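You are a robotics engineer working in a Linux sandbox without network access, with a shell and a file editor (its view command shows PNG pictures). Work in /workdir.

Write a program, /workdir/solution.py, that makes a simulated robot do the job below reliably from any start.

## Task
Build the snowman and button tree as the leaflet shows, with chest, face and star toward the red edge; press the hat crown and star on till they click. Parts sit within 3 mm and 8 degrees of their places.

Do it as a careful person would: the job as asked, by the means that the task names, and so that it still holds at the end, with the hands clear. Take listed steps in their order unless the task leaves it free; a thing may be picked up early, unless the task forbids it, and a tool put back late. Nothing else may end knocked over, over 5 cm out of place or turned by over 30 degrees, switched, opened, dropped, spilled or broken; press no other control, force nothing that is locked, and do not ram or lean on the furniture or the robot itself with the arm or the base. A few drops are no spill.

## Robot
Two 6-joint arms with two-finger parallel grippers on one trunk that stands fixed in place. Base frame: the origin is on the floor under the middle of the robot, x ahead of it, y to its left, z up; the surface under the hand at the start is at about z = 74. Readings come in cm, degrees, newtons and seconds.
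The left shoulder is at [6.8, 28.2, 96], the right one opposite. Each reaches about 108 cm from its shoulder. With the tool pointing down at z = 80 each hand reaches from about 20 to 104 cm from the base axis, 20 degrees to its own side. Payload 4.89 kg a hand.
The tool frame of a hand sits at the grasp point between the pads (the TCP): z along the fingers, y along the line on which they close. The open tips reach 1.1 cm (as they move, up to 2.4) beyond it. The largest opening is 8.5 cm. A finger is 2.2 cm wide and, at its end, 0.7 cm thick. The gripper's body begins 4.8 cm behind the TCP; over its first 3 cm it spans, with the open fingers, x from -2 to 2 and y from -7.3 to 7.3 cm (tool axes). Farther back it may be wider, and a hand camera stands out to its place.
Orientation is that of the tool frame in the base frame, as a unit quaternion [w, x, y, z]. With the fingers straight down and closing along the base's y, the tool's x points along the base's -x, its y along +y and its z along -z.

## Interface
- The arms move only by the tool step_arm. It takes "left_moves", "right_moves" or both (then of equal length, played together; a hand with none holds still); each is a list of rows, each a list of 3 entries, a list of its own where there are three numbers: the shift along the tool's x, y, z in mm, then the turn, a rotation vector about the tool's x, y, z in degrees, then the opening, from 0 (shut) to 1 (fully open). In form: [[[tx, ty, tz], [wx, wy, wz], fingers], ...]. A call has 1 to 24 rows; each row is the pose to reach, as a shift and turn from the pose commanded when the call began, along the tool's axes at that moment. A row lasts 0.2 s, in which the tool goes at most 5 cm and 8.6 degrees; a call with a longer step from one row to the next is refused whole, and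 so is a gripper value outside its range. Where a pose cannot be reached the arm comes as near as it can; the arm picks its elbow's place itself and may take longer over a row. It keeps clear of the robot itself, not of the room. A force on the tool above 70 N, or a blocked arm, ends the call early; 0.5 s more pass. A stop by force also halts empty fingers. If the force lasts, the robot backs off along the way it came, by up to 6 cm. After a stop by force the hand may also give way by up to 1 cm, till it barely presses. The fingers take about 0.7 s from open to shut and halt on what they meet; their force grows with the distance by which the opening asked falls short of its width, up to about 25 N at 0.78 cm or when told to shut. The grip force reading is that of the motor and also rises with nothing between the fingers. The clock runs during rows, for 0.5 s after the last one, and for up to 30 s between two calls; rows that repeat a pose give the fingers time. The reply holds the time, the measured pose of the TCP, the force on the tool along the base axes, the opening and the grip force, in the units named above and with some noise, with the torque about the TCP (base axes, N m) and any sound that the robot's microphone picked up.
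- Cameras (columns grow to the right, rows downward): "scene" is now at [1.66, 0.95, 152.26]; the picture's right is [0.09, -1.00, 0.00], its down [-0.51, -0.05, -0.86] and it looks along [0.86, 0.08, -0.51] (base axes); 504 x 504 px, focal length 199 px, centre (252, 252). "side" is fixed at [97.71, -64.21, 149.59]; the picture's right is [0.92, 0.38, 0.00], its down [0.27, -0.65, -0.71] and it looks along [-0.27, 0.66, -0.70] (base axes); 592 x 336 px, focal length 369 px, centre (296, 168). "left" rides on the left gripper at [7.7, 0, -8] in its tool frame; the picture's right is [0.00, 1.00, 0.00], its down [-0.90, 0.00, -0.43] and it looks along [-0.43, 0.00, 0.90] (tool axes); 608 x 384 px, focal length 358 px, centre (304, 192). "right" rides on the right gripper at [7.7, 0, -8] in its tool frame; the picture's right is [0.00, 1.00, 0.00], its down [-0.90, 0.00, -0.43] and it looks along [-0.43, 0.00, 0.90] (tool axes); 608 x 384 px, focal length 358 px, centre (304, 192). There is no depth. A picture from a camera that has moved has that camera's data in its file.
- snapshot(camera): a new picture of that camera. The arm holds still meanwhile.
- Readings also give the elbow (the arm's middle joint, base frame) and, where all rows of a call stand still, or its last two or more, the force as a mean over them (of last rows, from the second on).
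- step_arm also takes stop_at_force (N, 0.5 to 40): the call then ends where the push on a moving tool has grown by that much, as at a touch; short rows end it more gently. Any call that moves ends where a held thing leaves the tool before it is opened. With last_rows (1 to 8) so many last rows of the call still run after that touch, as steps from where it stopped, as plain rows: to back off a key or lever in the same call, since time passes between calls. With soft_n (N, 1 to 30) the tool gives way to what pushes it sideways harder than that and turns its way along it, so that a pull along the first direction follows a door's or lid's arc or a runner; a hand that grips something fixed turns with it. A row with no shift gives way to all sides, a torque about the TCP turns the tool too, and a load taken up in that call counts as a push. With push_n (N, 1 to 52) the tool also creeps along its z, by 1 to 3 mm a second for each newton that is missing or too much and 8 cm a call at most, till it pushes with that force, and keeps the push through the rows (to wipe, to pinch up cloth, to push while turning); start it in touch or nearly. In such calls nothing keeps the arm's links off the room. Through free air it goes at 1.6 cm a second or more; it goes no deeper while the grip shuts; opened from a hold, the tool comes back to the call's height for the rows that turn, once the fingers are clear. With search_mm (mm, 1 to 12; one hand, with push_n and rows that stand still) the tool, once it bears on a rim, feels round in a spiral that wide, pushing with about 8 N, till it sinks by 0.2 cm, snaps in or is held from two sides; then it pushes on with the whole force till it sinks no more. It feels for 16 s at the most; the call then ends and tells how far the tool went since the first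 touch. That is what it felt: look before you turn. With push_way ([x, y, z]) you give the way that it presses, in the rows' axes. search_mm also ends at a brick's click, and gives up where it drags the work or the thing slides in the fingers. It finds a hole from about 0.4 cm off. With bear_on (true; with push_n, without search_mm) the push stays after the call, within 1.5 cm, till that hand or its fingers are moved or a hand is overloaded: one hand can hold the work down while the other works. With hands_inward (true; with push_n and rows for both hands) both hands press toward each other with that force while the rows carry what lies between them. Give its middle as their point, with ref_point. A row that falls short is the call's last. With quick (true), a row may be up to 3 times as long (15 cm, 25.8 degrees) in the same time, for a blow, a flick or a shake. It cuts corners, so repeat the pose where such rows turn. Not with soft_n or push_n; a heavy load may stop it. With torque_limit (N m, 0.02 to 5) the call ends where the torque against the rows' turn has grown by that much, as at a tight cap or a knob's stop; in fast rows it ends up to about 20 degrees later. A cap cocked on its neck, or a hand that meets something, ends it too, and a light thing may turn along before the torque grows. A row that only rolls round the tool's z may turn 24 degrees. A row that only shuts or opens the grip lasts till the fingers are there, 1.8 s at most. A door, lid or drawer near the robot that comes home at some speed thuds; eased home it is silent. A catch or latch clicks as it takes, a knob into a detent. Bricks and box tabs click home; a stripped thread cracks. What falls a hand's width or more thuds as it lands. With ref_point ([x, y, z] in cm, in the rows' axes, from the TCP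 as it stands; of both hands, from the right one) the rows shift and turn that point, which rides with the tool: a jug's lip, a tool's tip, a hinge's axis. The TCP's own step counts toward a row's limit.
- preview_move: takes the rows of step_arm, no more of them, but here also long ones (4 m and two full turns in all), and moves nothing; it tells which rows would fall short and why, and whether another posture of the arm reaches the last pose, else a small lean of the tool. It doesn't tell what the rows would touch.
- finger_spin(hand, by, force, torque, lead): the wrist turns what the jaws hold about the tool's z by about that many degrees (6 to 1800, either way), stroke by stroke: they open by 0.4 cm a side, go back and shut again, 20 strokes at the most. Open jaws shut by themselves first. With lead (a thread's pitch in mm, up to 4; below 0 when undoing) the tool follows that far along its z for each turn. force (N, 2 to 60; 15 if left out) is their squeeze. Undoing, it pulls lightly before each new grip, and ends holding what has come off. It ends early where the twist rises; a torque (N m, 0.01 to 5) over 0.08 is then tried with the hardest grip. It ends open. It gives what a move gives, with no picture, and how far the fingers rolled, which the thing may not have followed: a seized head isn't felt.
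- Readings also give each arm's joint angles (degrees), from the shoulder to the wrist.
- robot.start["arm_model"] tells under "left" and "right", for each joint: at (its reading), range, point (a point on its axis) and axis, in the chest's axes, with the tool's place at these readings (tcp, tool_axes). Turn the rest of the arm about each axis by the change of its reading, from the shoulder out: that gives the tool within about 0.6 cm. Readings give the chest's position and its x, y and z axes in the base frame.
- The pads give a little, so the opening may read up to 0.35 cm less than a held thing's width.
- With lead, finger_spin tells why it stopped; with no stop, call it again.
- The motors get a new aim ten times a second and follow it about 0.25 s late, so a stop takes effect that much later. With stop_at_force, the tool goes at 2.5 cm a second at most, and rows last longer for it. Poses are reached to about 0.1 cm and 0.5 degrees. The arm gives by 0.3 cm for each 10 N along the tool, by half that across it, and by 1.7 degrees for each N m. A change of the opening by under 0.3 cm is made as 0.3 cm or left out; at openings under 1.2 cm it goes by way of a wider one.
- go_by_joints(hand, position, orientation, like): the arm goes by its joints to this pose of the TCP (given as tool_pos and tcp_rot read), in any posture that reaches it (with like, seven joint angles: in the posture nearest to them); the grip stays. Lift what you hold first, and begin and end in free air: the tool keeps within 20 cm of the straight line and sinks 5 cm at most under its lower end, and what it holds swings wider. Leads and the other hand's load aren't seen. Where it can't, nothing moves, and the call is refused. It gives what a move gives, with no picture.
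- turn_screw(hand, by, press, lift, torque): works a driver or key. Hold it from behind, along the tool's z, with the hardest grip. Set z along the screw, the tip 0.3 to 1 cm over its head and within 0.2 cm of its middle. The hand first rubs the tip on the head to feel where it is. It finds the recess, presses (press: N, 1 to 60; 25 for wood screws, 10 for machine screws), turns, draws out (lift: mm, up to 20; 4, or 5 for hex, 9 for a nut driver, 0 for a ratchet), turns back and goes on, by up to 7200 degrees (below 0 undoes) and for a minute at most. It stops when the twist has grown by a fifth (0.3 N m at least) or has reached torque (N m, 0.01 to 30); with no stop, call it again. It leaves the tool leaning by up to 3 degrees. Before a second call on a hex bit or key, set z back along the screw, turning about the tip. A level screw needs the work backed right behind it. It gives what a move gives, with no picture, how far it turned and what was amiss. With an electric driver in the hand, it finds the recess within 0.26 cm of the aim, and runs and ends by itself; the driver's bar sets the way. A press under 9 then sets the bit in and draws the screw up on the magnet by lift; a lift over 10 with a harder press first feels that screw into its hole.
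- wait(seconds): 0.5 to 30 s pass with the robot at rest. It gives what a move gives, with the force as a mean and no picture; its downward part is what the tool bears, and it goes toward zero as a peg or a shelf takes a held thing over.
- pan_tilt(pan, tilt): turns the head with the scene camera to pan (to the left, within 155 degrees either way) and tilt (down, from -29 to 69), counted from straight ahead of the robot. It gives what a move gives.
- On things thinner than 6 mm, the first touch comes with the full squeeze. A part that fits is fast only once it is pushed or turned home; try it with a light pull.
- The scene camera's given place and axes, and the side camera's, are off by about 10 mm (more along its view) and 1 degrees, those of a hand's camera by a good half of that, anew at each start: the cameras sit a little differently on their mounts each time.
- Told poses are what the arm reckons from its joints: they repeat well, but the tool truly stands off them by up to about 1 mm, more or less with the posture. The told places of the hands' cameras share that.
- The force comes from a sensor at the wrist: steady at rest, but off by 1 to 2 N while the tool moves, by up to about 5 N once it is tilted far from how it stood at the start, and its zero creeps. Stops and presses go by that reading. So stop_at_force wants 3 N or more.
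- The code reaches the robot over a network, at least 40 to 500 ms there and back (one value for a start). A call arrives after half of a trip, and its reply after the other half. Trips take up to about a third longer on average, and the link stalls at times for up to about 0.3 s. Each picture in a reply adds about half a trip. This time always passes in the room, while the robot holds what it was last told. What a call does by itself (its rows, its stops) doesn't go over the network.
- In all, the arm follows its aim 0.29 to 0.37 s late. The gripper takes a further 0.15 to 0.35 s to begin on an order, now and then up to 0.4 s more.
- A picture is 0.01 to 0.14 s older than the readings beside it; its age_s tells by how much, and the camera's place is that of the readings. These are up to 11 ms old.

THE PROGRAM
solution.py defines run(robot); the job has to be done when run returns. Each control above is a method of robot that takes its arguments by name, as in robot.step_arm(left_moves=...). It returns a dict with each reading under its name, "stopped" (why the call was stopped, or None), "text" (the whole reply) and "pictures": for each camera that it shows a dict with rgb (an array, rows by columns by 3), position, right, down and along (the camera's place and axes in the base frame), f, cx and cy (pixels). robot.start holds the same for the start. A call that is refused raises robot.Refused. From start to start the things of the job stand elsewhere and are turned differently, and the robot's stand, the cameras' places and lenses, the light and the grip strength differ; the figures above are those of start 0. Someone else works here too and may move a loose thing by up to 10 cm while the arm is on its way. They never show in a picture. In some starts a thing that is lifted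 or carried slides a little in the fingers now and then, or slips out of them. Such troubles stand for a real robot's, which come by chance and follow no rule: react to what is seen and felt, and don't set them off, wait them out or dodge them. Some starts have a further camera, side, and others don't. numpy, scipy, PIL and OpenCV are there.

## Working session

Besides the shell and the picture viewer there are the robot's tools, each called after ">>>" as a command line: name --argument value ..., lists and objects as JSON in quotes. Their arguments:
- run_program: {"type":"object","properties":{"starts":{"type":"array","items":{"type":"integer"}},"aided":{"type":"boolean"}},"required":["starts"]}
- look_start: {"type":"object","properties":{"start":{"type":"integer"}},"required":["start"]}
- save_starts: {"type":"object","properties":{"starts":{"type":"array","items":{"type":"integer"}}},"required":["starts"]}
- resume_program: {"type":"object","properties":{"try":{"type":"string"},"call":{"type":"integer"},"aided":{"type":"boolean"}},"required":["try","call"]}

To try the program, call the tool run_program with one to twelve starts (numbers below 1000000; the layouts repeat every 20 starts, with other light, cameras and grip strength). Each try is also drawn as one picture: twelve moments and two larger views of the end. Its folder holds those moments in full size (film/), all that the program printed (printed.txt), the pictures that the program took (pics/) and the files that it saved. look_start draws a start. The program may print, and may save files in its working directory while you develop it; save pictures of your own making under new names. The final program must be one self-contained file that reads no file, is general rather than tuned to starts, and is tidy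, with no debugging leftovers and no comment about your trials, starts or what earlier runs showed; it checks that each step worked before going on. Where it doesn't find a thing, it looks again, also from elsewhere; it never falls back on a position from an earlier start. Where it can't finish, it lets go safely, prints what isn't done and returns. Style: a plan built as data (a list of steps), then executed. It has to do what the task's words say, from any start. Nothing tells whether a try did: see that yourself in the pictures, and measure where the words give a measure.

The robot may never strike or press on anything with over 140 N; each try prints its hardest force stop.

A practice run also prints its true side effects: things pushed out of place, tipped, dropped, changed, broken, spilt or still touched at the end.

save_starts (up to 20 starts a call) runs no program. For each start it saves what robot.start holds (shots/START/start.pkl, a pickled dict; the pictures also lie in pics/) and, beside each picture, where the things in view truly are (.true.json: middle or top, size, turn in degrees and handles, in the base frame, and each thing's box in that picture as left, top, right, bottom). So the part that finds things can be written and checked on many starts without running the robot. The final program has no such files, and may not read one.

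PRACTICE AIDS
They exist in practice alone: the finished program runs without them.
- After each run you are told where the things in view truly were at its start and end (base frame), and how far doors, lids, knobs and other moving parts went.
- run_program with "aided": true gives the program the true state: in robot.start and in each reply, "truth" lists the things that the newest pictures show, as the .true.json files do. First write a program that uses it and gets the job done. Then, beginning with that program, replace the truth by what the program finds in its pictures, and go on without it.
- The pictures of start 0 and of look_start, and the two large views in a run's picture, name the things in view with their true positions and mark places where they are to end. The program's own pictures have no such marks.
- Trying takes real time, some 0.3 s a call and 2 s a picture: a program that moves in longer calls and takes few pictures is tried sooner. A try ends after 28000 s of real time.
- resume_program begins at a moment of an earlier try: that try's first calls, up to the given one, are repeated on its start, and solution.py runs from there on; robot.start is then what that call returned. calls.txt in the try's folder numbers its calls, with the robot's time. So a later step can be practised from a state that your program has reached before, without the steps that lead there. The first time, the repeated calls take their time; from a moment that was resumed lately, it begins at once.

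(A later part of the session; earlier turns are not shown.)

```bash
cd /workdir; python3 -c "
import json,glob
for i in range(20):
    print('=====',i)
    T={}
    for f in glob.glob(f'shots/{i}/pics/*.true.json'):
        for t in json.load(open(f))['things']: T[t['name']]=t
    for n,t in T.items(): print('  %-26s'%n,t['centre'],t['size'],t['yaw'],t['tilt'],t['foot_top_z'],{k:v for k,v in t.items() if k not in('name','centre','size','yaw','tilt','foot_top_z','box')} or '')
"
```

```text
===== 0
  snow board                 [82.3, -0.4, 82.6] [20.0, 11.0, 17.2] -176.0 0 [74.0, 91.2] 
  large snowball             [74.5, 29.8, 76.7] [5.4, 5.4, 4.4] -90.0 0 [74.5, 78.9] 
  snowman chest              [83.7, 29.8, 76.3] [8.6, 4.5, 3.7] -90.0 0 [74.5, 78.2] 
  scarf ring                 [65.3, 38.3, 75.0] [4.0, 4.0, 1.0] -90.0 0 [74.5, 75.5] 
  snowman head               [64.6, 21.3, 76.0] [3.6, 4.9, 3.0] -90.0 0 [74.5, 77.5] 
  hat brim                   [74.5, 21.3, 74.9] [4.2, 4.2, 0.9] -90.0 0 [74.5, 75.4] 
  hat band                   [85.3, 37.7, 74.9] [2.7, 2.7, 0.9] -47.0 0 [74.5, 75.4] 
  tree trunk                 [74.5, -15.7, 75.6] [2.2, 2.2, 2.2] -90.0 0 [74.5, 76.7] 
  widest green tree button   [74.5, -24.2, 75.0] [5.4, 5.4, 1.1] -90.0 0 [74.5, 75.6] 
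  widest teal tree button    [65.3, -15.7, 75.0] [5.0, 5.0, 1.1] -90.0 0 [74.5, 75.6] 
  large green tree button    [84.2, -28.1, 75.0] [4.5, 4.5, 1.1] -119.0 0 [74.5, 75.6] 
  large teal tree button     [65.3, -32.7, 75.0] [4.0, 4.0, 1.1] -90.0 0 [74.5, 75.6] 
  medium green tree button   [90.9, -18.1, 74.5] [3.6, 3.6, 1.1] -116.0 0 [74.0, 75.1] 
  medium teal tree button    [74.5, -32.7, 75.0] [3.2, 3.2, 1.1] -90.0 0 [74.5, 75.6] 
  small green tree button    [65.3, -24.2, 75.0] [2.7, 2.7, 1.1] -90.0 0 [74.5, 75.6] 
  small teal tree button     [85.9, 18.5, 75.0] [2.2, 2.2, 1.1] 20.0 0 [74.5, 75.6] 
===== 1
  snow board                 [58.7, -1.5, 82.6] [20.0, 11.0, 17.2] -84.0 0 [74.0, 91.2] 
  large snowball             [54.3, 24.9, 76.7] [5.4, 5.4, 4.4] -88.0 0 [74.5, 78.9] 
  snowman chest              [63.5, 25.2, 76.3] [8.6, 4.5, 3.7] -88.0 0 [74.5, 78.2] 
  scarf ring                 [44.8, 33.1, 75.0] [4.0, 4.0, 1.0] -88.0 0 [74.5, 75.5] 
  snowman head               [44.8, 16.1, 76.0] [3.6, 4.9, 3.0] -88.0 0 [74.5, 77.5] 
  hat brim                   [54.6, 16.4, 74.9] [4.2, 4.2, 0.9] -88.0 0 [74.5, 75.4] 
  hat band                   [63.2, 33.7, 74.9] [2.7, 2.7, 0.9] -88.0 0 [74.5, 75.4] 
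  tree trunk                 [54.5, -20.7, 75.6] [2.2, 2.2, 2.2] -90.0 0 [74.5, 76.7] 
  widest green tree button   [54.5, -29.2, 75.0] [5.4, 5.4, 1.1] -90.0 0 [74.5, 75.6] 
  widest teal tree button    [45.3, -20.7, 75.0] [5.0, 5.0, 1.1] -90.0 0 [74.5, 75.6] 
  large green tree button    [71.4, -18.2, 74.5] [4.5, 4.5, 1.1] 125.0 0 [74.0, 75.1] 
  large teal tree button     [45.3, -37.7, 75.0] [4.0, 4.0, 1.1] -90.0 0 [74.5, 75.6] 
  medium green tree button   [83.7, -24.7, 74.5] [3.6, 3.6, 1.1] 6.0 0 [74.0, 75.1] 
  medium teal tree button    [54.5, -37.7, 75.0] [3.2, 3.2, 1.1] -90.0 0 [74.5, 75.6] 
  small green tree button    [45.3, -29.2, 75.0] [2.7, 2.7, 1.1] -90.0 0 [74.5, 75.6] 
  small teal tree button     [63.8, 16.7, 75.0] [2.2, 2.2, 1.1] -88.0 0 [74.5, 75.6] 
===== 2
  snow board                 [75.8, -3.5, 82.6] [20.0, 11.0, 17.2] -97.0 0 [74.0, 91.2] 
  large snowball             [69.9, 23.7, 76.7] [5.4, 5.4, 4.4] -91.0 0 [74.5, 78.9] 
  snowman chest              [79.1, 23.6, 76.3] [8.6, 4.5, 3.7] -91.0 0 [74.5, 78.2] 
  scarf ring                 [60.8, 32.3, 75.0] [4.0, 4.0, 1.0] -91.0 0 [74.5, 75.5] 
  snowman head               [60.0, 15.3, 76.0] [3.6, 4.9, 3.0] -91.0 0 [74.5, 77.5] 
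  hat brim                   [69.8, 15.2, 74.9] [4.2, 4.2, 0.9] -91.0 0 [74.5, 75.4] 
  hat band                   [79.2, 32.1, 74.9] [2.7, 2.7, 0.9] -91.0 0 [74.5, 75.4] 
  tree trunk                 [68.8, -21.6, 75.6] [2.2, 2.2, 2.2] -88.0 0 [74.5, 76.7] 
  widest green tree button   [69.1, -30.1, 75.0] [5.4, 5.4, 1.1] -88.0 0 [74.5, 75.6] 
  widest teal tree button    [59.6, -21.9, 75.0] [5.0, 5.0, 1.1] -88.0 0 [74.5, 75.6] 
  large green tree button    [86.6, -39.5, 74.5] [4.5, 4.5, 1.1] -97.0 0 [74.0, 75.1] 
  large teal tree button     [60.1, -38.9, 75.0] [4.0, 4.0, 1.1] -88.0 0 [74.5, 75.6] 
  medium green tree button   [89.7, -14.3, 74.5] [3.6, 3.6, 1.1] -40.0 0 [74.0, 75.1] 
  medium teal tree button    [69.3, -38.6, 75.0] [3.2, 3.2, 1.1] -88.0 0 [74.5, 75.6] 
  small green tree button    [59.9, -30.4, 75.0] [2.7, 2.7, 1.1] -88.0 0 [74.5, 75.6] 
  small teal tree button     [82.7, 15.8, 75.0] [2.2, 2.2, 1.1] 121.0 0 [74.5, 75.6] 
===== 3
  snow board                 [73.9, 2.5, 82.6] [20.0, 11.0, 17.2] 133.0 0 [74.0, 91.2] 
  large snowball             [74.2, 31.0, 76.7] [5.4, 5.4, 4.4] -90.0 0 [74.5, 78.9] 
  snowman chest              [83.4, 31.0, 76.3] [8.6, 4.5, 3.7] -90.0 0 [74.5, 78.2] 
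  scarf ring                 [65.0, 39.5, 75.0] [4.0, 4.0, 1.0] -90.0 0 [74.5, 75.5] 
  snowman head               [64.3, 22.5, 76.0] [3.6, 4.9, 3.0] -90.0 0 [74.5, 77.5] 
  hat brim                   [74.1, 22.5, 74.9] [4.2, 4.2, 0.9] -90.0 0 [74.5, 75.4] 
  hat band                   [83.4, 39.5, 74.9] [2.7, 2.7, 0.9] -90.0 0 [74.5, 75.4] 
  tree trunk                 [73.2, -18.8, 75.6] [2.2, 2.2, 2.2] -98.0 0 [74.5, 76.7] 
  widest green tree button   [72.0, -27.2, 75.0] [5.4, 5.4, 1.1] -98.0 0 [74.5, 75.6] 
  widest teal tree button    [64.0, -17.6, 75.0] [5.0, 5.0, 1.1] -98.0 0 [74.5, 75.6] 
  large green tree button    [102.7, -22.3, 74.5] [4.5, 4.5, 1.1] -46.0 0 [74.0, 75.1] 
  large teal tree button     [61.8, -34.4, 75.0] [4.0, 4.0, 1.1] -98.0 0 [74.5, 75.6] 
  medium green tree button   [94.7, -9.1, 74.5] [3.6, 3.6, 1.1] 176.0 0 [74.0, 75.1] 
  medium teal tree button    [70.9, -35.7, 75.0] [3.2, 3.2, 1.1] -98.0 0 [74.5, 75.6] 
  small green tree button    [62.9, -26.0, 75.0] [2.7, 2.7, 1.1] -98.0 0 [74.5, 75.6] 
  small teal tree button     [88.8, 14.8, 74.5] [2.2, 2.2, 1.1] 113.0 0 [74.0, 75.1] 
===== 4
  snow board                 [59.4, -4.8, 82.6] [20.0, 11.0, 17.2] -169.0 0 [74.0, 91.2] 
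  large snowball             [54.8, 23.4, 76.7] [5.4, 5.4, 4.4] -86.0 0 [74.5, 78.9] 
  snowman chest              [63.9, 24.1, 76.3] [8.6, 4.5, 3.7] -86.0 0 [74.5, 78.2] 
  scarf ring                 [45.0, 31.3, 75.0] [4.0, 4.0, 1.0] -86.0 0 [74.5, 75.5] 
  snowman head               [45.5, 14.2, 76.0] [3.6, 4.9, 3.0] -86.0 0 [74.5, 77.5] 
  hat brim                   [55.4, 15.0, 74.9] [4.2, 4.2, 0.9] -86.0 0 [74.5, 75.4] 
  hat band                   [63.1, 31.3, 74.9] [2.7, 2.7, 0.9] 24.0 0 [74.5, 75.4] 
  tree trunk                 [53.9, -21.8, 75.6] [2.2, 2.2, 2.2] -98.0 0 [74.5, 76.7] 
  widest green tree button   [52.6, -30.2, 75.0] [5.4, 5.4, 1.1] -98.0 0 [74.5, 75.6] 
  widest teal tree button    [44.8, -20.5, 75.0] [5.0, 5.0, 1.1] -98.0 0 [74.5, 75.6] 
  large green tree button    [63.5, -31.8, 75.0] [4.5, 4.5, 1.1] -11.0 0 [74.5, 75.6] 
  large teal tree button     [42.3, -37.3, 75.0] [4.0, 4.0, 1.1] -98.0 0 [74.5, 75.6] 
  medium green tree button   [82.4, -20.6, 74.5] [3.6, 3.6, 1.1] 69.0 0 [74.0, 75.1] 
  medium teal tree button    [51.4, -38.6, 75.0] [3.2, 3.2, 1.1] -98.0 0 [74.5, 75.6] 
  small green tree button    [43.5, -28.9, 75.0] [2.7, 2.7, 1.1] -98.0 0 [74.5, 75.6] 
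  small teal tree button     [65.7, 14.2, 75.0] [2.2, 2.2, 1.1] -49.0 0 [74.5, 75.6] 
===== 5
  snow board                 [62.4, 3.4, 82.6] [20.0, 11.0, 17.2] -51.0 0 [74.0, 91.2] 
  large snowball             [64.3, 32.0, 76.7] [5.4, 5.4, 4.4] -93.0 0 [74.5, 78.9] 
  snowman chest              [74.4, 31.1, 76.3] [8.6, 4.5, 3.7] -56.0 0 [74.5, 78.2] 
  scarf ring                 [55.5, 40.9, 75.0] [4.0, 4.0, 1.0] -93.0 0 [74.5, 75.5] 
  snowman head               [54.0, 24.0, 76.0] [3.6, 4.9, 3.0] -93.0 0 [74.5, 77.5] 
  hat brim                   [63.9, 23.5, 74.9] [4.2, 4.2, 0.9] -93.0 0 [74.5, 75.4] 
  hat band                   [73.9, 40.0, 74.9] [2.7, 2.7, 0.9] -93.0 0 [74.5, 75.4] 
  tree trunk                 [64.5, -15.7, 75.6] [2.2, 2.2, 2.2] -90.0 0 [74.5, 76.7] 
  widest green tree button   [64.5, -24.2, 75.0] [5.4, 5.4, 1.1] -90.0 0 [74.5, 75.6] 
  widest teal tree button    [55.3, -15.7, 75.0] [5.0, 5.0, 1.1] -90.0 0 [74.5, 75.6] 
  large green tree button    [74.6, -23.1, 75.0] [4.5, 4.5, 1.1] 173.0 0 [74.5, 75.6] 
  large teal tree button     [55.3, -32.7, 75.0] [4.0, 4.0, 1.1] -90.0 0 [74.5, 75.6] 
  medium green tree button   [85.3, -22.1, 74.5] [3.6, 3.6, 1.1] 144.0 0 [74.0, 75.1] 
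  medium teal tree button    [64.5, -32.7, 75.0] [3.2, 3.2, 1.1] -90.0 0 [74.5, 75.6] 
  small green tree button    [55.3, -24.2, 75.0] [2.7, 2.7, 1.1] -90.0 0 [74.5, 75.6] 
  small teal tree button     [73.1, 23.1, 75.0] [2.2, 2.2, 1.1] -93.0 0 [74.5, 75.6] 
===== 6
  snow board                 [59.5, 3.4, 82.6] [20.0, 11.0, 17.2] 63.0 0 [74.0, 91.2] 
  large snowball             [59.5, 29.8, 76.7] [5.4, 5.4, 4.4] -90.0 0 [74.5, 78.9] 
  snowman chest              [68.7, 29.8, 76.3] [8.6, 4.5, 3.7] -90.0 0 [74.5, 78.2] 
  scarf ring                 [50.3, 38.3, 75.0] [4.0, 4.0, 1.0] -90.0 0 [74.5, 75.5] 
  snowman head               [49.7, 21.3, 76.0] [3.6, 4.9, 3.0] -90.0 0 [74.5, 77.5] 
  hat brim                   [59.5, 21.3, 74.9] [4.2, 4.2, 0.9] -90.0 0 [74.5, 75.4] 
  hat band                   [69.8, 39.6, 74.9] [2.7, 2.7, 0.9] 40.0 0 [74.5, 75.4] 
  tree trunk                 [59.2, -16.3, 75.6] [2.2, 2.2, 2.2] -92.0 0 [74.5, 76.7] 
  widest green tree button   [59.0, -24.8, 75.0] [5.4, 5.4, 1.1] -92.0 0 [74.5, 75.6] 
  widest teal tree button    [50.0, -16.0, 75.0] [5.0, 5.0, 1.1] -92.0 0 [74.5, 75.6] 
  large green tree button    [76.2, -16.7, 74.5] [4.5, 4.5, 1.1] -81.0 0 [74.0, 75.1] 
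  large teal tree button     [49.5, -33.0, 75.0] [4.0, 4.0, 1.1] -92.0 0 [74.5, 75.6] 
  medium green tree button   [68.1, -25.1, 75.0] [3.6, 3.6, 1.1] -92.0 0 [74.5, 75.6] 
  medium teal tree button    [58.7, -33.3, 75.0] [3.2, 3.2, 1.1] -92.0 0 [74.5, 75.6] 
  small green tree button    [49.8, -24.5, 75.0] [2.7, 2.7, 1.1] -92.0 0 [74.5, 75.6] 
  small teal tree button     [72.4, 19.4, 75.0] [2.2, 2.2, 1.1] -161.0 0 [74.5, 75.6] 
===== 7
  snow board                 [66.6, 2.1, 82.6] [20.0, 11.0, 17.2] -91.0 0 [74.0, 91.2] 
  large snowball             [59.4, 30.3, 76.7] [5.4, 5.4, 4.4] -96.0 0 [74.5, 78.9] 
  snowman chest              [68.5, 29.3, 76.3] [8.6, 4.5, 3.7] -96.0 0 [74.5, 78.2] 
  scarf ring                 [51.1, 39.8, 75.0] [4.0, 4.0, 1.0] -96.0 0 [74.5, 75.5] 
  snowman head               [48.7, 22.9, 76.0] [3.6, 4.9, 3.0] -96.0 0 [74.5, 77.5] 
  hat brim                   [58.5, 21.9, 74.9] [4.2, 4.2, 0.9] -96.0 0 [74.5, 75.4] 
  hat band                   [71.2, 37.0, 74.9] [2.7, 2.7, 0.9] 172.0 0 [74.5, 75.4] 
  tree trunk                 [59.5, -15.7, 75.6] [2.2, 2.2, 2.2] -90.0 0 [74.5, 76.7] 
  widest green tree button   [59.5, -24.2, 75.0] [5.4, 5.4, 1.1] -90.0 0 [74.5, 75.6] 
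  widest teal tree button    [50.3, -15.7, 75.0] [5.0, 5.0, 1.1] -90.0 0 [74.5, 75.6] 
  large green tree button    [84.8, -13.7, 74.5] [4.5, 4.5, 1.1] -34.0 0 [74.0, 75.1] 
  large teal tree button     [50.3, -32.7, 75.0] [4.0, 4.0, 1.1] -90.0 0 [74.5, 75.6] 
  medium green tree button   [68.1, -26.7, 75.0] [3.6, 3.6, 1.1] 92.0 0 [74.5, 75.6] 
  medium teal tree button    [59.5, -32.7, 75.0] [3.2, 3.2, 1.1] -90.0 0 [74.5, 75.6] 
  small green tree button    [50.3, -24.2, 75.0] [2.7, 2.7, 1.1] -90.0 0 [74.5, 75.6] 
  small teal tree button     [68.3, 19.1, 75.0] [2.2, 2.2, 1.1] 25.0 0 [74.5, 75.6] 
===== 8
  snow board                 [53.1, -0.9, 82.6] [20.0, 11.0, 17.2] 177.0 0 [74.0, 91.2] 
  large snowball             [54.0, 23.4, 76.7] [5.4, 5.4, 4.4] -83.0 0 [74.5, 78.9] 
  snowman chest              [64.2, 21.2, 76.3] [8.6, 4.5, 3.7] -1.0 0 [74.5, 78.2] 
  scarf ring                 [43.9, 30.7, 75.0] [4.0, 4.0, 1.0] -83.0 0 [74.5, 75.5] 
  snowman head               [45.3, 13.7, 76.0] [3.6, 4.9, 3.0] -83.0 0 [74.5, 77.5] 
  hat brim                   [55.1, 14.9, 74.9] [4.2, 4.2, 0.9] -83.0 0 [74.5, 75.4] 
  hat band                   [63.8, 31.4, 74.9] [2.7, 2.7, 0.9] 103.0 0 [74.5, 75.4] 
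  tree trunk                 [54.5, -20.7, 75.6] [2.2, 2.2, 2.2] -90.0 0 [74.5, 76.7] 
  widest green tree button   [54.5, -29.2, 75.0] [5.4, 5.4, 1.1] -90.0 0 [74.5, 75.6] 
  widest teal tree button    [45.3, -20.7, 75.0] [5.0, 5.0, 1.1] -90.0 0 [74.5, 75.6] 
  large green tree button    [64.5, -26.3, 75.0] [4.5, 4.5, 1.1] 25.0 0 [74.5, 75.6] 
  large teal tree button     [45.3, -37.7, 75.0] [4.0, 4.0, 1.1] -90.0 0 [74.5, 75.6] 
  medium green tree button   [75.8, -20.6, 74.5] [3.6, 3.6, 1.1] -11.0 0 [74.0, 75.1] 
  medium teal tree button    [54.5, -37.7, 75.0] [3.2, 3.2, 1.1] -90.0 0 [74.5, 75.6] 
  small green tree button    [45.3, -29.2, 75.0] [2.7, 2.7, 1.1] -90.0 0 [74.5, 75.6] 
  small teal tree button     [64.9, 14.4, 75.0] [2.2, 2.2, 1.1] 88.0 0 [74.5, 75.6] 
===== 9
  snow board                 [62.3, -1.5, 82.6] [20.0, 11.0, 17.2] 8.0 0 [74.0, 91.2] 
  large snowball             [65.0, 28.0, 76.7] [5.4, 5.4, 4.4] -89.0 0 [74.5, 78.9] 
  snowman chest              [74.7, 26.2, 76.3] [8.6, 4.5, 3.7] 9.0 0 [74.5, 78.2] 
  scarf ring                 [55.6, 36.3, 75.0] [4.0, 4.0, 1.0] -89.0 0 [74.5, 75.5] 
  snowman head               [55.3, 19.3, 76.0] [3.6, 4.9, 3.0] -89.0 0 [74.5, 77.5] 
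  hat brim                   [65.1, 19.5, 74.9] [4.2, 4.2, 0.9] -89.0 0 [74.5, 75.4] 
  hat band                   [77.4, 34.1, 74.9] [2.7, 2.7, 0.9] 96.0 0 [74.5, 75.4] 
  tree trunk                 [63.5, -24.4, 75.6] [2.2, 2.2, 2.2] -92.0 0 [74.5, 76.7] 
  widest green tree button   [63.3, -32.9, 75.0] [5.4, 5.4, 1.1] -92.0 0 [74.5, 75.6] 
  widest teal tree button    [54.3, -24.1, 75.0] [5.0, 5.0, 1.1] -92.0 0 [74.5, 75.6] 
  large green tree button    [72.7, -24.6, 75.0] [4.5, 4.5, 1.1] -92.0 0 [74.5, 75.6] 
  large teal tree button     [53.9, -41.1, 75.0] [4.0, 4.0, 1.1] -92.0 0 [74.5, 75.6] 
  medium green tree button   [81.6, -22.1, 74.5] [3.6, 3.6, 1.1] 178.0 0 [74.0, 75.1] 
  medium teal tree button    [63.1, -41.4, 75.0] [3.2, 3.2, 1.1] -92.0 0 [74.5, 75.6] 
  small green tree button    [54.1, -32.6, 75.0] [2.7, 2.7, 1.1] -92.0 0 [74.5, 75.6] 
  small teal tree button     [74.3, 19.6, 75.0] [2.2, 2.2, 1.1] -89.0 0 [74.5, 75.6] 
===== 10
  snow board                 [78.7, 2.2, 82.6] [20.0, 11.0, 17.2] 0.0 0 [74.0, 91.2] 
  large snowball             [72.6, 31.0, 76.7] [5.4, 5.4, 4.4] -98.0 0 [74.5, 78.9] 
  snowman chest              [84.1, 31.2, 76.3] [8.6, 4.5, 3.7] -141.0 0 [74.5, 78.2] 
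  scarf ring                 [64.8, 40.7, 75.0] [4.0, 4.0, 1.0] -98.0 0 [74.5, 75.5] 
  snowman head               [61.6, 24.0, 76.0] [3.6, 4.9, 3.0] -98.0 0 [74.5, 77.5] 
  hat brim                   [71.4, 22.6, 74.9] [4.2, 4.2, 0.9] -98.0 0 [74.5, 75.4] 
  hat band                   [83.6, 39.1, 74.9] [2.7, 2.7, 0.9] -83.0 0 [74.5, 75.4] 
  tree trunk                 [71.4, -14.1, 75.6] [2.2, 2.2, 2.2] -78.0 0 [74.5, 76.7] 
  widest green tree button   [73.2, -22.4, 75.0] [5.4, 5.4, 1.1] -78.0 0 [74.5, 75.6] 
  widest teal tree button    [62.4, -16.0, 75.0] [5.0, 5.0, 1.1] -78.0 0 [74.5, 75.6] 
  large green tree button    [83.4, -18.4, 75.0] [4.5, 4.5, 1.1] 16.0 0 [74.5, 75.6] 
  large teal tree button     [66.0, -32.6, 75.0] [4.0, 4.0, 1.1] -78.0 0 [74.5, 75.6] 
  medium green tree button   [83.5, -26.4, 75.0] [3.6, 3.6, 1.1] -85.0 0 [74.5, 75.6] 
  medium teal tree button    [74.9, -30.7, 75.0] [3.2, 3.2, 1.1] -78.0 0 [74.5, 75.6] 
  small green tree button    [64.2, -24.3, 75.0] [2.7, 2.7, 1.1] -78.0 0 [74.5, 75.6] 
  small teal tree button     [83.8, 19.1, 75.0] [2.2, 2.2, 1.1] -98.0 0 [74.5, 75.6] 
===== 11
  snow board                 [72.9, 3.9, 82.6] [20.0, 11.0, 17.2] -161.0 0 [74.0, 91.2] 
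  large snowball             [69.2, 30.1, 76.7] [5.4, 5.4, 4.4] -87.0 0 [74.5, 78.9] 
  snowman chest              [79.8, 30.5, 76.3] [8.6, 4.5, 3.7] -87.0 0 [74.5, 78.2] 
  scarf ring                 [59.6, 38.1, 75.0] [4.0, 4.0, 1.0] -87.0 0 [74.5, 75.5] 
  snowman head               [59.9, 21.1, 76.0] [3.6, 4.9, 3.0] -87.0 0 [74.5, 77.5] 
  hat brim                   [69.7, 21.6, 74.9] [4.2, 4.2, 0.9] -87.0 0 [74.5, 75.4] 
  hat band                   [78.0, 39.1, 74.9] [2.7, 2.7, 0.9] -87.0 0 [74.5, 75.4] 
  tree trunk                 [69.5, -15.7, 75.6] [2.2, 2.2, 2.2] -90.0 0 [74.5, 76.7] 
  widest green tree button   [69.5, -24.2, 75.0] [5.4, 5.4, 1.1] -90.0 0 [74.5, 75.6] 
  widest teal tree button    [60.3, -15.7, 75.0] [5.0, 5.0, 1.1] -90.0 0 [74.5, 75.6] 
  large green tree button    [92.5, -15.0, 74.5] [4.5, 4.5, 1.1] 82.0 0 [74.0, 75.1] 
  large teal tree button     [60.3, -32.7, 75.0] [4.0, 4.0, 1.1] -90.0 0 [74.5, 75.6] 
  medium green tree button   [81.0, -14.0, 75.0] [3.6, 3.6, 1.1] 126.0 0 [74.5, 75.6] 
  medium teal tree button    [69.5, -32.7, 75.0] [3.2, 3.2, 1.1] -90.0 0 [74.5, 75.6] 
  small green tree button    [60.3, -24.2, 75.0] [2.7, 2.7, 1.1] -90.0 0 [74.5, 75.6] 
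  small teal tree button     [80.1, 20.1, 75.0] [2.2, 2.2, 1.1] 147.0 0 [74.5, 75.6] 
===== 12
  snow board                 [56.4, -2.2, 82.6] [20.0, 11.0, 17.2] 5.0 0 [74.0, 91.2] 
  large snowball             [53.7, 24.7, 76.7] [5.4, 5.4, 4.4] -93.0 0 [74.5, 78.9] 
  snowman chest              [62.9, 24.3, 76.3] [8.6, 4.5, 3.7] -93.0 0 [74.5, 78.2] 
  scarf ring                 [44.9, 33.6, 75.0] [4.0, 4.0, 1.0] -93.0 0 [74.5, 75.5] 
  snowman head               [43.5, 16.6, 76.0] [3.6, 4.9, 3.0] -93.0 0 [74.5, 77.5] 
  hat brim                   [53.4, 16.2, 74.9] [4.2, 4.2, 0.9] -93.0 0 [74.5, 75.4] 
  hat band                   [63.3, 32.8, 74.9] [2.7, 2.7, 0.9] -93.0 0 [74.5, 75.4] 
  tree trunk                 [53.8, -19.9, 75.6] [2.2, 2.2, 2.2] -99.0 0 [74.5, 76.7] 
  widest green tree button   [52.5, -28.3, 75.0] [5.4, 5.4, 1.1] -99.0 0 [74.5, 75.6] 
  widest teal tree button    [44.7, -18.5, 75.0] [5.0, 5.0, 1.1] -99.0 0 [74.5, 75.6] 
  large green tree button    [73.4, -14.6, 74.5] [4.5, 4.5, 1.1] -135.0 0 [74.0, 75.1] 
  large teal tree button     [42.0, -35.3, 75.0] [4.0, 4.0, 1.1] -99.0 0 [74.5, 75.6] 
  medium green tree button   [72.9, -24.6, 74.5] [3.6, 3.6, 1.1] -171.0 0 [74.0, 75.1] 
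  medium teal tree button    [51.1, -36.7, 75.0] [3.2, 3.2, 1.1] -99.0 0 [74.5, 75.6] 
  small green tree button    [43.4, -26.9, 75.0] [2.7, 2.7, 1.1] -99.0 0 [74.5, 75.6] 
  small teal tree button     [64.9, 12.6, 75.0] [2.2, 2.2, 1.1] -120.0 0 [74.5, 75.6] 
===== 13
  snow board                 [68.4, 7.0, 82.6] [20.0, 11.0, 17.2] 25.0 0 [74.0, 91.2] 
  large snowball             [69.5, 34.8, 76.7] [5.4, 5.4, 4.4] -90.0 0 [74.5, 78.9] 
  snowman chest              [78.7, 34.7, 76.3] [8.6, 4.5, 3.7] -90.0 0 [74.5, 78.2] 
  scarf ring                 [60.4, 43.3, 75.0] [4.0, 4.0, 1.0] -90.0 0 [74.5, 75.5] 
  snowman head               [59.6, 26.3, 76.0] [3.6, 4.9, 3.0] -90.0 0 [74.5, 77.5] 
  hat brim                   [69.5, 26.3, 74.9] [4.2, 4.2, 0.9] -90.0 0 [74.5, 75.4] 
  hat band                   [78.8, 43.2, 74.9] [2.7, 2.7, 0.9] -90.0 0 [74.5, 75.4] 
  tree trunk                 [67.7, -13.8, 75.6] [2.2, 2.2, 2.2] -91.0 0 [74.5, 76.7] 
  widest green tree button   [67.5, -22.3, 75.0] [5.4, 5.4, 1.1] -91.0 0 [74.5, 75.6] 
  widest teal tree button    [58.5, -13.6, 75.0] [5.0, 5.0, 1.1] -91.0 0 [74.5, 75.6] 
  large green tree button    [86.3, -16.1, 74.5] [4.5, 4.5, 1.1] -8.0 0 [74.0, 75.1] 
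  large teal tree button     [58.2, -30.6, 75.0] [4.0, 4.0, 1.1] -91.0 0 [74.5, 75.6] 
  medium green tree button   [86.2, -8.4, 74.5] [3.6, 3.6, 1.1] -122.0 0 [74.0, 75.1] 
  medium teal tree button    [67.4, -30.8, 75.0] [3.2, 3.2, 1.1] -91.0 0 [74.5, 75.6] 
  small green tree button    [58.3, -22.1, 75.0] [2.7, 2.7, 1.1] -91.0 0 [74.5, 75.6] 
  small teal tree button     [78.0, 27.6, 75.0] [2.2, 2.2, 1.1] -148.0 0 [74.5, 75.6] 
===== 14
  snow board                 [55.7, -1.2, 82.6] [20.0, 11.0, 17.2] 25.0 0 [74.0, 91.2] 
  large snowball             [55.5, 23.9, 76.7] [5.4, 5.4, 4.4] -91.0 0 [74.5, 78.9] 
  snowman chest              [64.7, 23.8, 76.3] [8.6, 4.5, 3.7] -91.0 0 [74.5, 78.2] 
  scarf ring                 [46.4, 32.5, 75.0] [4.0, 4.0, 1.0] -91.0 0 [74.5, 75.5] 
  snowman head               [45.6, 15.5, 76.0] [3.6, 4.9, 3.0] -91.0 0 [74.5, 77.5] 
  hat brim                   [55.4, 15.4, 74.9] [4.2, 4.2, 0.9] -91.0 0 [74.5, 75.4] 
  hat band                   [64.8, 32.3, 74.9] [2.7, 2.7, 0.9] -91.0 0 [74.5, 75.4] 
  tree trunk                 [53.2, -19.9, 75.6] [2.2, 2.2, 2.2] -94.0 0 [74.5, 76.7] 
  widest green tree button   [52.6, -28.4, 75.0] [5.4, 5.4, 1.1] -94.0 0 [74.5, 75.6] 
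  widest teal tree button    [44.0, -19.3, 75.0] [5.0, 5.0, 1.1] -94.0 0 [74.5, 75.6] 
  large green tree button    [76.9, -14.3, 74.5] [4.5, 4.5, 1.1] 7.0 0 [74.0, 75.1] 
  large teal tree button     [42.9, -36.3, 75.0] [4.0, 4.0, 1.1] -94.0 0 [74.5, 75.6] 
  medium green tree button   [64.1, -39.4, 75.0] [3.6, 3.6, 1.1] -5.0 0 [74.5, 75.6] 
  medium teal tree button    [52.1, -36.9, 75.0] [3.2, 3.2, 1.1] -94.0 0 [74.5, 75.6] 
  small green tree button    [43.5, -27.8, 75.0] [2.7, 2.7, 1.1] -94.0 0 [74.5, 75.6] 
  small teal tree button     [67.9, 12.5, 75.0] [2.2, 2.2, 1.1] -62.0 0 [74.5, 75.6] 
===== 15
  snow board                 [76.9, -1.5, 82.6] [20.0, 11.0, 17.2] -74.0 0 [74.0, 91.2] 
  large snowball             [74.5, 26.4, 76.7] [5.4, 5.4, 4.4] -93.0 0 [74.5, 78.9] 
  snowman chest              [83.7, 25.9, 76.3] [8.6, 4.5, 3.7] -93.0 0 [74.5, 78.2] 
  scarf ring                 [65.8, 35.4, 75.0] [4.0, 4.0, 1.0] -93.0 0 [74.5, 75.5] 
  snowman head               [64.2, 18.5, 76.0] [3.6, 4.9, 3.0] -93.0 0 [74.5, 77.5] 
  hat brim                   [74.1, 17.9, 74.9] [4.2, 4.2, 0.9] -93.0 0 [74.5, 75.4] 
  hat band                   [84.2, 34.4, 74.9] [2.7, 2.7, 0.9] -93.0 0 [74.5, 75.4] 
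  tree trunk                 [74.5, -20.7, 75.6] [2.2, 2.2, 2.2] -90.0 0 [74.5, 76.7] 
  widest green tree button   [74.5, -29.2, 75.0] [5.4, 5.4, 1.1] -90.0 0 [74.5, 75.6] 
  widest teal tree button    [65.3, -20.7, 75.0] [5.0, 5.0, 1.1] -90.0 0 [74.5, 75.6] 
  large green tree button    [91.6, -32.8, 74.5] [4.5, 4.5, 1.1] 169.0 0 [74.0, 75.1] 
  large teal tree button     [65.3, -37.7, 75.0] [4.0, 4.0, 1.1] -90.0 0 [74.5, 75.6] 
  medium green tree button   [93.7, -15.4, 74.5] [3.6, 3.6, 1.1] -81.0 0 [74.0, 75.1] 
  medium teal tree button    [74.5, -37.7, 75.0] [3.2, 3.2, 1.1] -90.0 0 [74.5, 75.6] 
  small green tree button    [65.3, -29.2, 75.0] [2.7, 2.7, 1.1] -90.0 0 [74.5, 75.6] 
  small teal tree button     [86.5, 17.4, 75.0] [2.2, 2.2, 1.1] 105.0 0 [74.5, 75.6] 
===== 16
  snow board                 [55.1, 8.5, 82.6] [20.0, 11.0, 17.2] 27.0 0 [74.0, 91.2] 
  large snowball             [54.1, 35.2, 76.7] [5.4, 5.4, 4.4] -91.0 0 [74.5, 78.9] 
  snowman chest              [63.2, 35.0, 76.3] [8.6, 4.5, 3.7] -91.0 0 [74.5, 78.2] 
  scarf ring                 [45.0, 43.9, 75.0] [4.0, 4.0, 1.0] -91.0 0 [74.5, 75.5] 
  snowman head               [44.0, 26.9, 76.0] [3.6, 4.9, 3.0] -91.0 0 [74.5, 77.5] 
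  hat brim                   [53.9, 26.7, 74.9] [4.2, 4.2, 0.9] -91.0 0 [74.5, 75.4] 
  hat band                   [63.4, 43.5, 74.9] [2.7, 2.7, 0.9] -91.0 0 [74.5, 75.4] 
  tree trunk                 [50.6, -12.9, 75.6] [2.2, 2.2, 2.2] -86.0 0 [74.5, 76.7] 
  widest green tree button   [51.1, -21.4, 75.0] [5.4, 5.4, 1.1] -86.0 0 [74.5, 75.6] 
  widest teal tree button    [41.4, -13.5, 75.0] [5.0, 5.0, 1.1] -86.0 0 [74.5, 75.6] 
  large green tree button    [75.3, -20.5, 74.5] [4.5, 4.5, 1.1] -89.0 0 [74.0, 75.1] 
  large teal tree button     [42.5, -30.4, 75.0] [4.0, 4.0, 1.1] -86.0 0 [74.5, 75.6] 
  medium green tree button   [75.5, -6.2, 74.5] [3.6, 3.6, 1.1] -29.0 0 [74.0, 75.1] 
  medium teal tree button    [51.6, -29.9, 75.0] [3.2, 3.2, 1.1] -86.0 0 [74.5, 75.6] 
  small green tree button    [41.9, -22.0, 75.0] [2.7, 2.7, 1.1] -86.0 0 [74.5, 75.6] 
  small teal tree button     [63.1, 26.5, 75.0] [2.2, 2.2, 1.1] -91.0 0 [74.5, 75.6] 
===== 17
  snow board                 [67.6, 2.4, 82.6] [20.0, 11.0, 17.2] 1.0 0 [74.0, 91.2] 
  large snowball             [64.6, 30.6, 76.7] [5.4, 5.4, 4.4] -93.0 0 [74.5, 78.9] 
  snowman chest              [75.1, 27.4, 76.3] [8.6, 4.5, 3.7] -1.0 0 [74.5, 78.2] 
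  scarf ring                 [55.8, 39.5, 75.0] [4.0, 4.0, 1.0] -93.0 0 [74.5, 75.5] 
  snowman head               [54.3, 22.6, 76.0] [3.6, 4.9, 3.0] -93.0 0 [74.5, 77.5] 
  hat brim                   [64.2, 22.1, 74.9] [4.2, 4.2, 0.9] -93.0 0 [74.5, 75.4] 
  hat band                   [76.6, 35.8, 74.9] [2.7, 2.7, 0.9] 74.0 0 [74.5, 75.4] 
  tree trunk                 [61.8, -16.9, 75.6] [2.2, 2.2, 2.2] -84.0 0 [74.5, 76.7] 
  widest green tree button   [62.6, -25.4, 75.0] [5.4, 5.4, 1.1] -84.0 0 [74.5, 75.6] 
  widest teal tree button    [52.6, -17.8, 75.0] [5.0, 5.0, 1.1] -84.0 0 [74.5, 75.6] 
  large green tree button    [73.0, -18.0, 75.0] [4.5, 4.5, 1.1] -44.0 0 [74.5, 75.6] 
  large teal tree button     [54.3, -34.7, 75.0] [4.0, 4.0, 1.1] -84.0 0 [74.5, 75.6] 
  medium green tree button   [88.7, -11.7, 74.5] [3.6, 3.6, 1.1] 125.0 0 [74.0, 75.1] 
  medium teal tree button    [63.5, -33.8, 75.0] [3.2, 3.2, 1.1] -84.0 0 [74.5, 75.6] 
  small green tree button    [53.5, -26.3, 75.0] [2.7, 2.7, 1.1] -84.0 0 [74.5, 75.6] 
  small teal tree button     [73.3, 21.7, 75.0] [2.2, 2.2, 1.1] -93.0 0 [74.5, 75.6] 
===== 18
  snow board                 [64.8, -0.8, 82.6] [20.0, 11.0, 17.2] -141.0 0 [74.0, 91.2] 
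  large snowball             [64.6, 26.1, 76.7] [5.4, 5.4, 4.4] -95.0 0 [74.5, 78.9] 
  snowman chest              [73.8, 25.4, 76.3] [8.6, 4.5, 3.7] -95.0 0 [74.5, 78.2] 
  scarf ring                 [56.1, 35.3, 75.0] [4.0, 4.0, 1.0] -95.0 0 [74.5, 75.5] 
  snowman head               [54.1, 18.5, 76.0] [3.6, 4.9, 3.0] -95.0 0 [74.5, 77.5] 
  hat brim                   [63.9, 17.7, 74.9] [4.2, 4.2, 0.9] -95.0 0 [74.5, 75.4] 
  hat band                   [74.5, 33.8, 74.9] [2.7, 2.7, 0.9] -95.0 0 [74.5, 75.4] 
  tree trunk                 [63.7, -21.4, 75.6] [2.2, 2.2, 2.2] -91.0 0 [74.5, 76.7] 
  widest green tree button   [63.6, -29.9, 75.0] [5.4, 5.4, 1.1] -91.0 0 [74.5, 75.6] 
  widest teal tree button    [54.5, -21.3, 75.0] [5.0, 5.0, 1.1] -91.0 0 [74.5, 75.6] 
  large green tree button    [82.4, -15.0, 74.5] [4.5, 4.5, 1.1] -148.0 0 [74.0, 75.1] 
  large teal tree button     [54.3, -38.3, 75.0] [4.0, 4.0, 1.1] -91.0 0 [74.5, 75.6] 
  medium green tree button   [75.9, -32.4, 75.0] [3.6, 3.6, 1.1] -149.0 0 [74.5, 75.6] 
  medium teal tree button    [63.5, -38.4, 75.0] [3.2, 3.2, 1.1] -91.0 0 [74.5, 75.6] 
  small green tree button    [54.4, -29.8, 75.0] [2.7, 2.7, 1.1] -91.0 0 [74.5, 75.6] 
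  small teal tree button     [73.1, 16.9, 75.0] [2.2, 2.2, 1.1] -95.0 0 [74.5, 75.6] 
===== 19
  snow board                 [72.6, -1.0, 82.6] [20.0, 11.0, 17.2] -9.0 0 [74.0, 91.2] 
  large snowball             [69.5, 24.8, 76.7] [5.4, 5.4, 4.4] -90.0 0 [74.5, 78.9] 
  snowman chest              [78.7, 24.8, 76.3] [8.6, 4.5, 3.7] -90.0 0 [74.5, 78.2] 
  scarf ring                 [60.3, 33.3, 75.0] [4.0, 4.0, 1.0] -90.0 0 [74.5, 75.5] 
  snowman head               [59.6, 16.3, 76.0] [3.6, 4.9, 3.0] -90.0 0 [74.5, 77.5] 
  hat brim                   [69.5, 16.3, 74.9] [4.2, 4.2, 0.9] -90.0 0 [74.5, 75.4] 
  hat band                   [78.7, 33.3, 74.9] [2.7, 2.7, 0.9] -90.0 0 [74.5, 75.4] 
  tree trunk                 [68.6, -23.9, 75.6] [2.2, 2.2, 2.2] -94.0 0 [74.5, 76.7] 
  widest green tree button   [67.9, -32.3, 75.0] [5.4, 5.4, 1.1] -94.0 0 [74.5, 75.6] 
  widest teal tree button    [59.4, -23.2, 75.0] [5.0, 5.0, 1.1] -94.0 0 [74.5, 75.6] 
  large green tree button    [77.8, -24.6, 75.0] [4.5, 4.5, 1.1] -94.0 0 [74.5, 75.6] 
  large teal tree button     [58.1, -40.1, 75.0] [4.0, 4.0, 1.1] -94.0 0 [74.5, 75.6] 
  medium green tree button   [86.4, -31.6, 74.5] [3.6, 3.6, 1.1] -37.0 0 [74.0, 75.1] 
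  medium teal tree button    [67.3, -40.8, 75.0] [3.2, 3.2, 1.1] -94.0 0 [74.5, 75.6] 
  small green tree button    [58.8, -31.6, 75.0] [2.7, 2.7, 1.1] -94.0 0 [74.5, 75.6] 
  small teal tree button     [77.8, 15.0, 75.0] [2.2, 2.2, 1.1] 87.0 0 [74.5, 75.6] 
```

```bash
cd /workdir; mkdir -p v; cat > mont.py <<'E'
import sys,cv2,numpy as np
def mont(files,cols,scale=1,out='v/m.png',labels=None):
    ims=[cv2.imread(f) if isinstance(f,str) else f for f in files]
    h=max(i.shape[0] for i in ims);w=max(i.shape[1] for i in ims)
    rows=(len(ims)+cols-1)//cols
    M=np.zeros((rows*h,cols*w,3),np.uint8)
    for k,i in enumerate(ims):
        i=i.copy()
        if labels: cv2.putText(i,str(labels[k]),(3,14),0,0.5,(0,255,255),1)
        M[k//cols*h:k//cols*h+i.shape[0],k%cols*w:k%cols*w+i.shape[1]]=i
    if scale!=1: M=cv2.resize(M,None,fx=scale,fy=scale,interpolation=cv2.INTER_CUBIC if scale>1 else cv2.INTER_AREA)
    cv2.imwrite(out,M)
if __name__=='__main__':
    mont(sys.argv[4:],int(sys.argv[2]),float(sys.argv[3]),sys.argv[1],[f.split('/')[-1] for f in sys.argv[4:]])
E
python3 -c "
from mont import *
mont([f'shots/{i}/pics/000_{c}.png' for i in range(0,5) for c in ('right','left','side')],3,1,'v/a.png',[i for i in range(0,5) for c in range(3)])
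"
```

```text
(no output)
```

View /workdir/v/a.png

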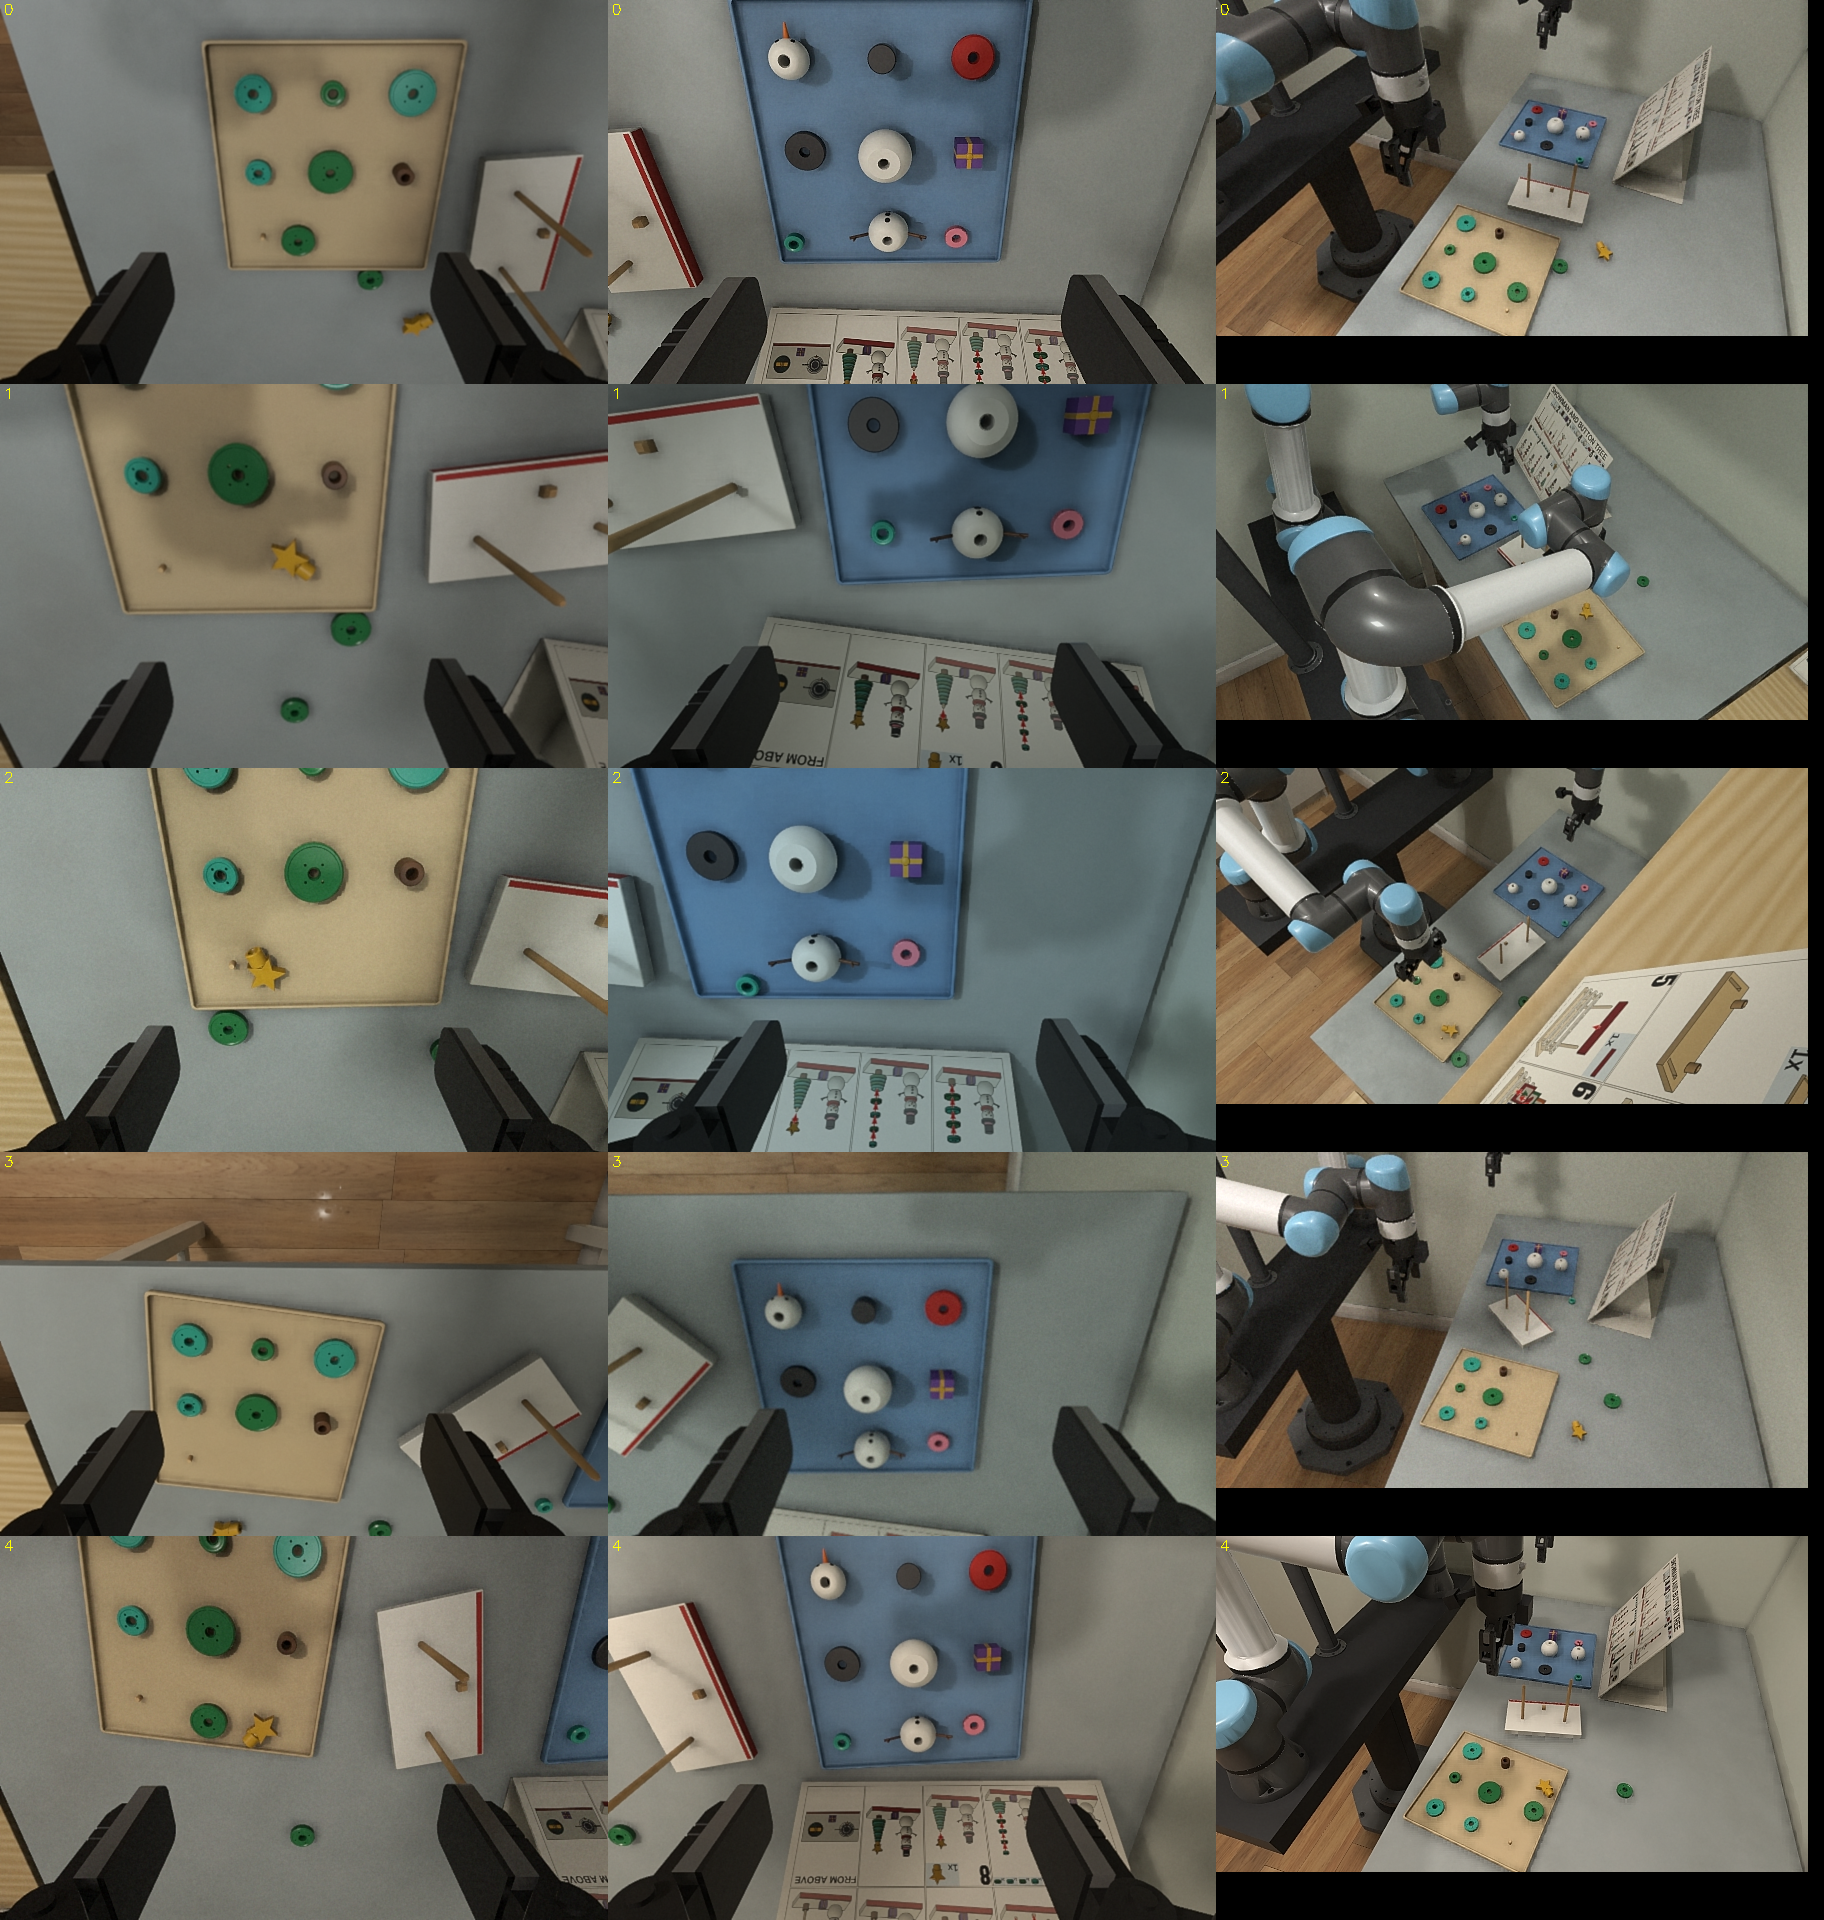

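```bash
cd /workdir; python3 -c "
from mont import *
import os
mont([f'shots/{i}/pics/000_side.png' for i in range(5,20) if os.path.exists(f'shots/{i}/pics/000_side.png')],3,1,'v/a.png',[i for i in range(5,20)])
"
```

```text
(no output)
```

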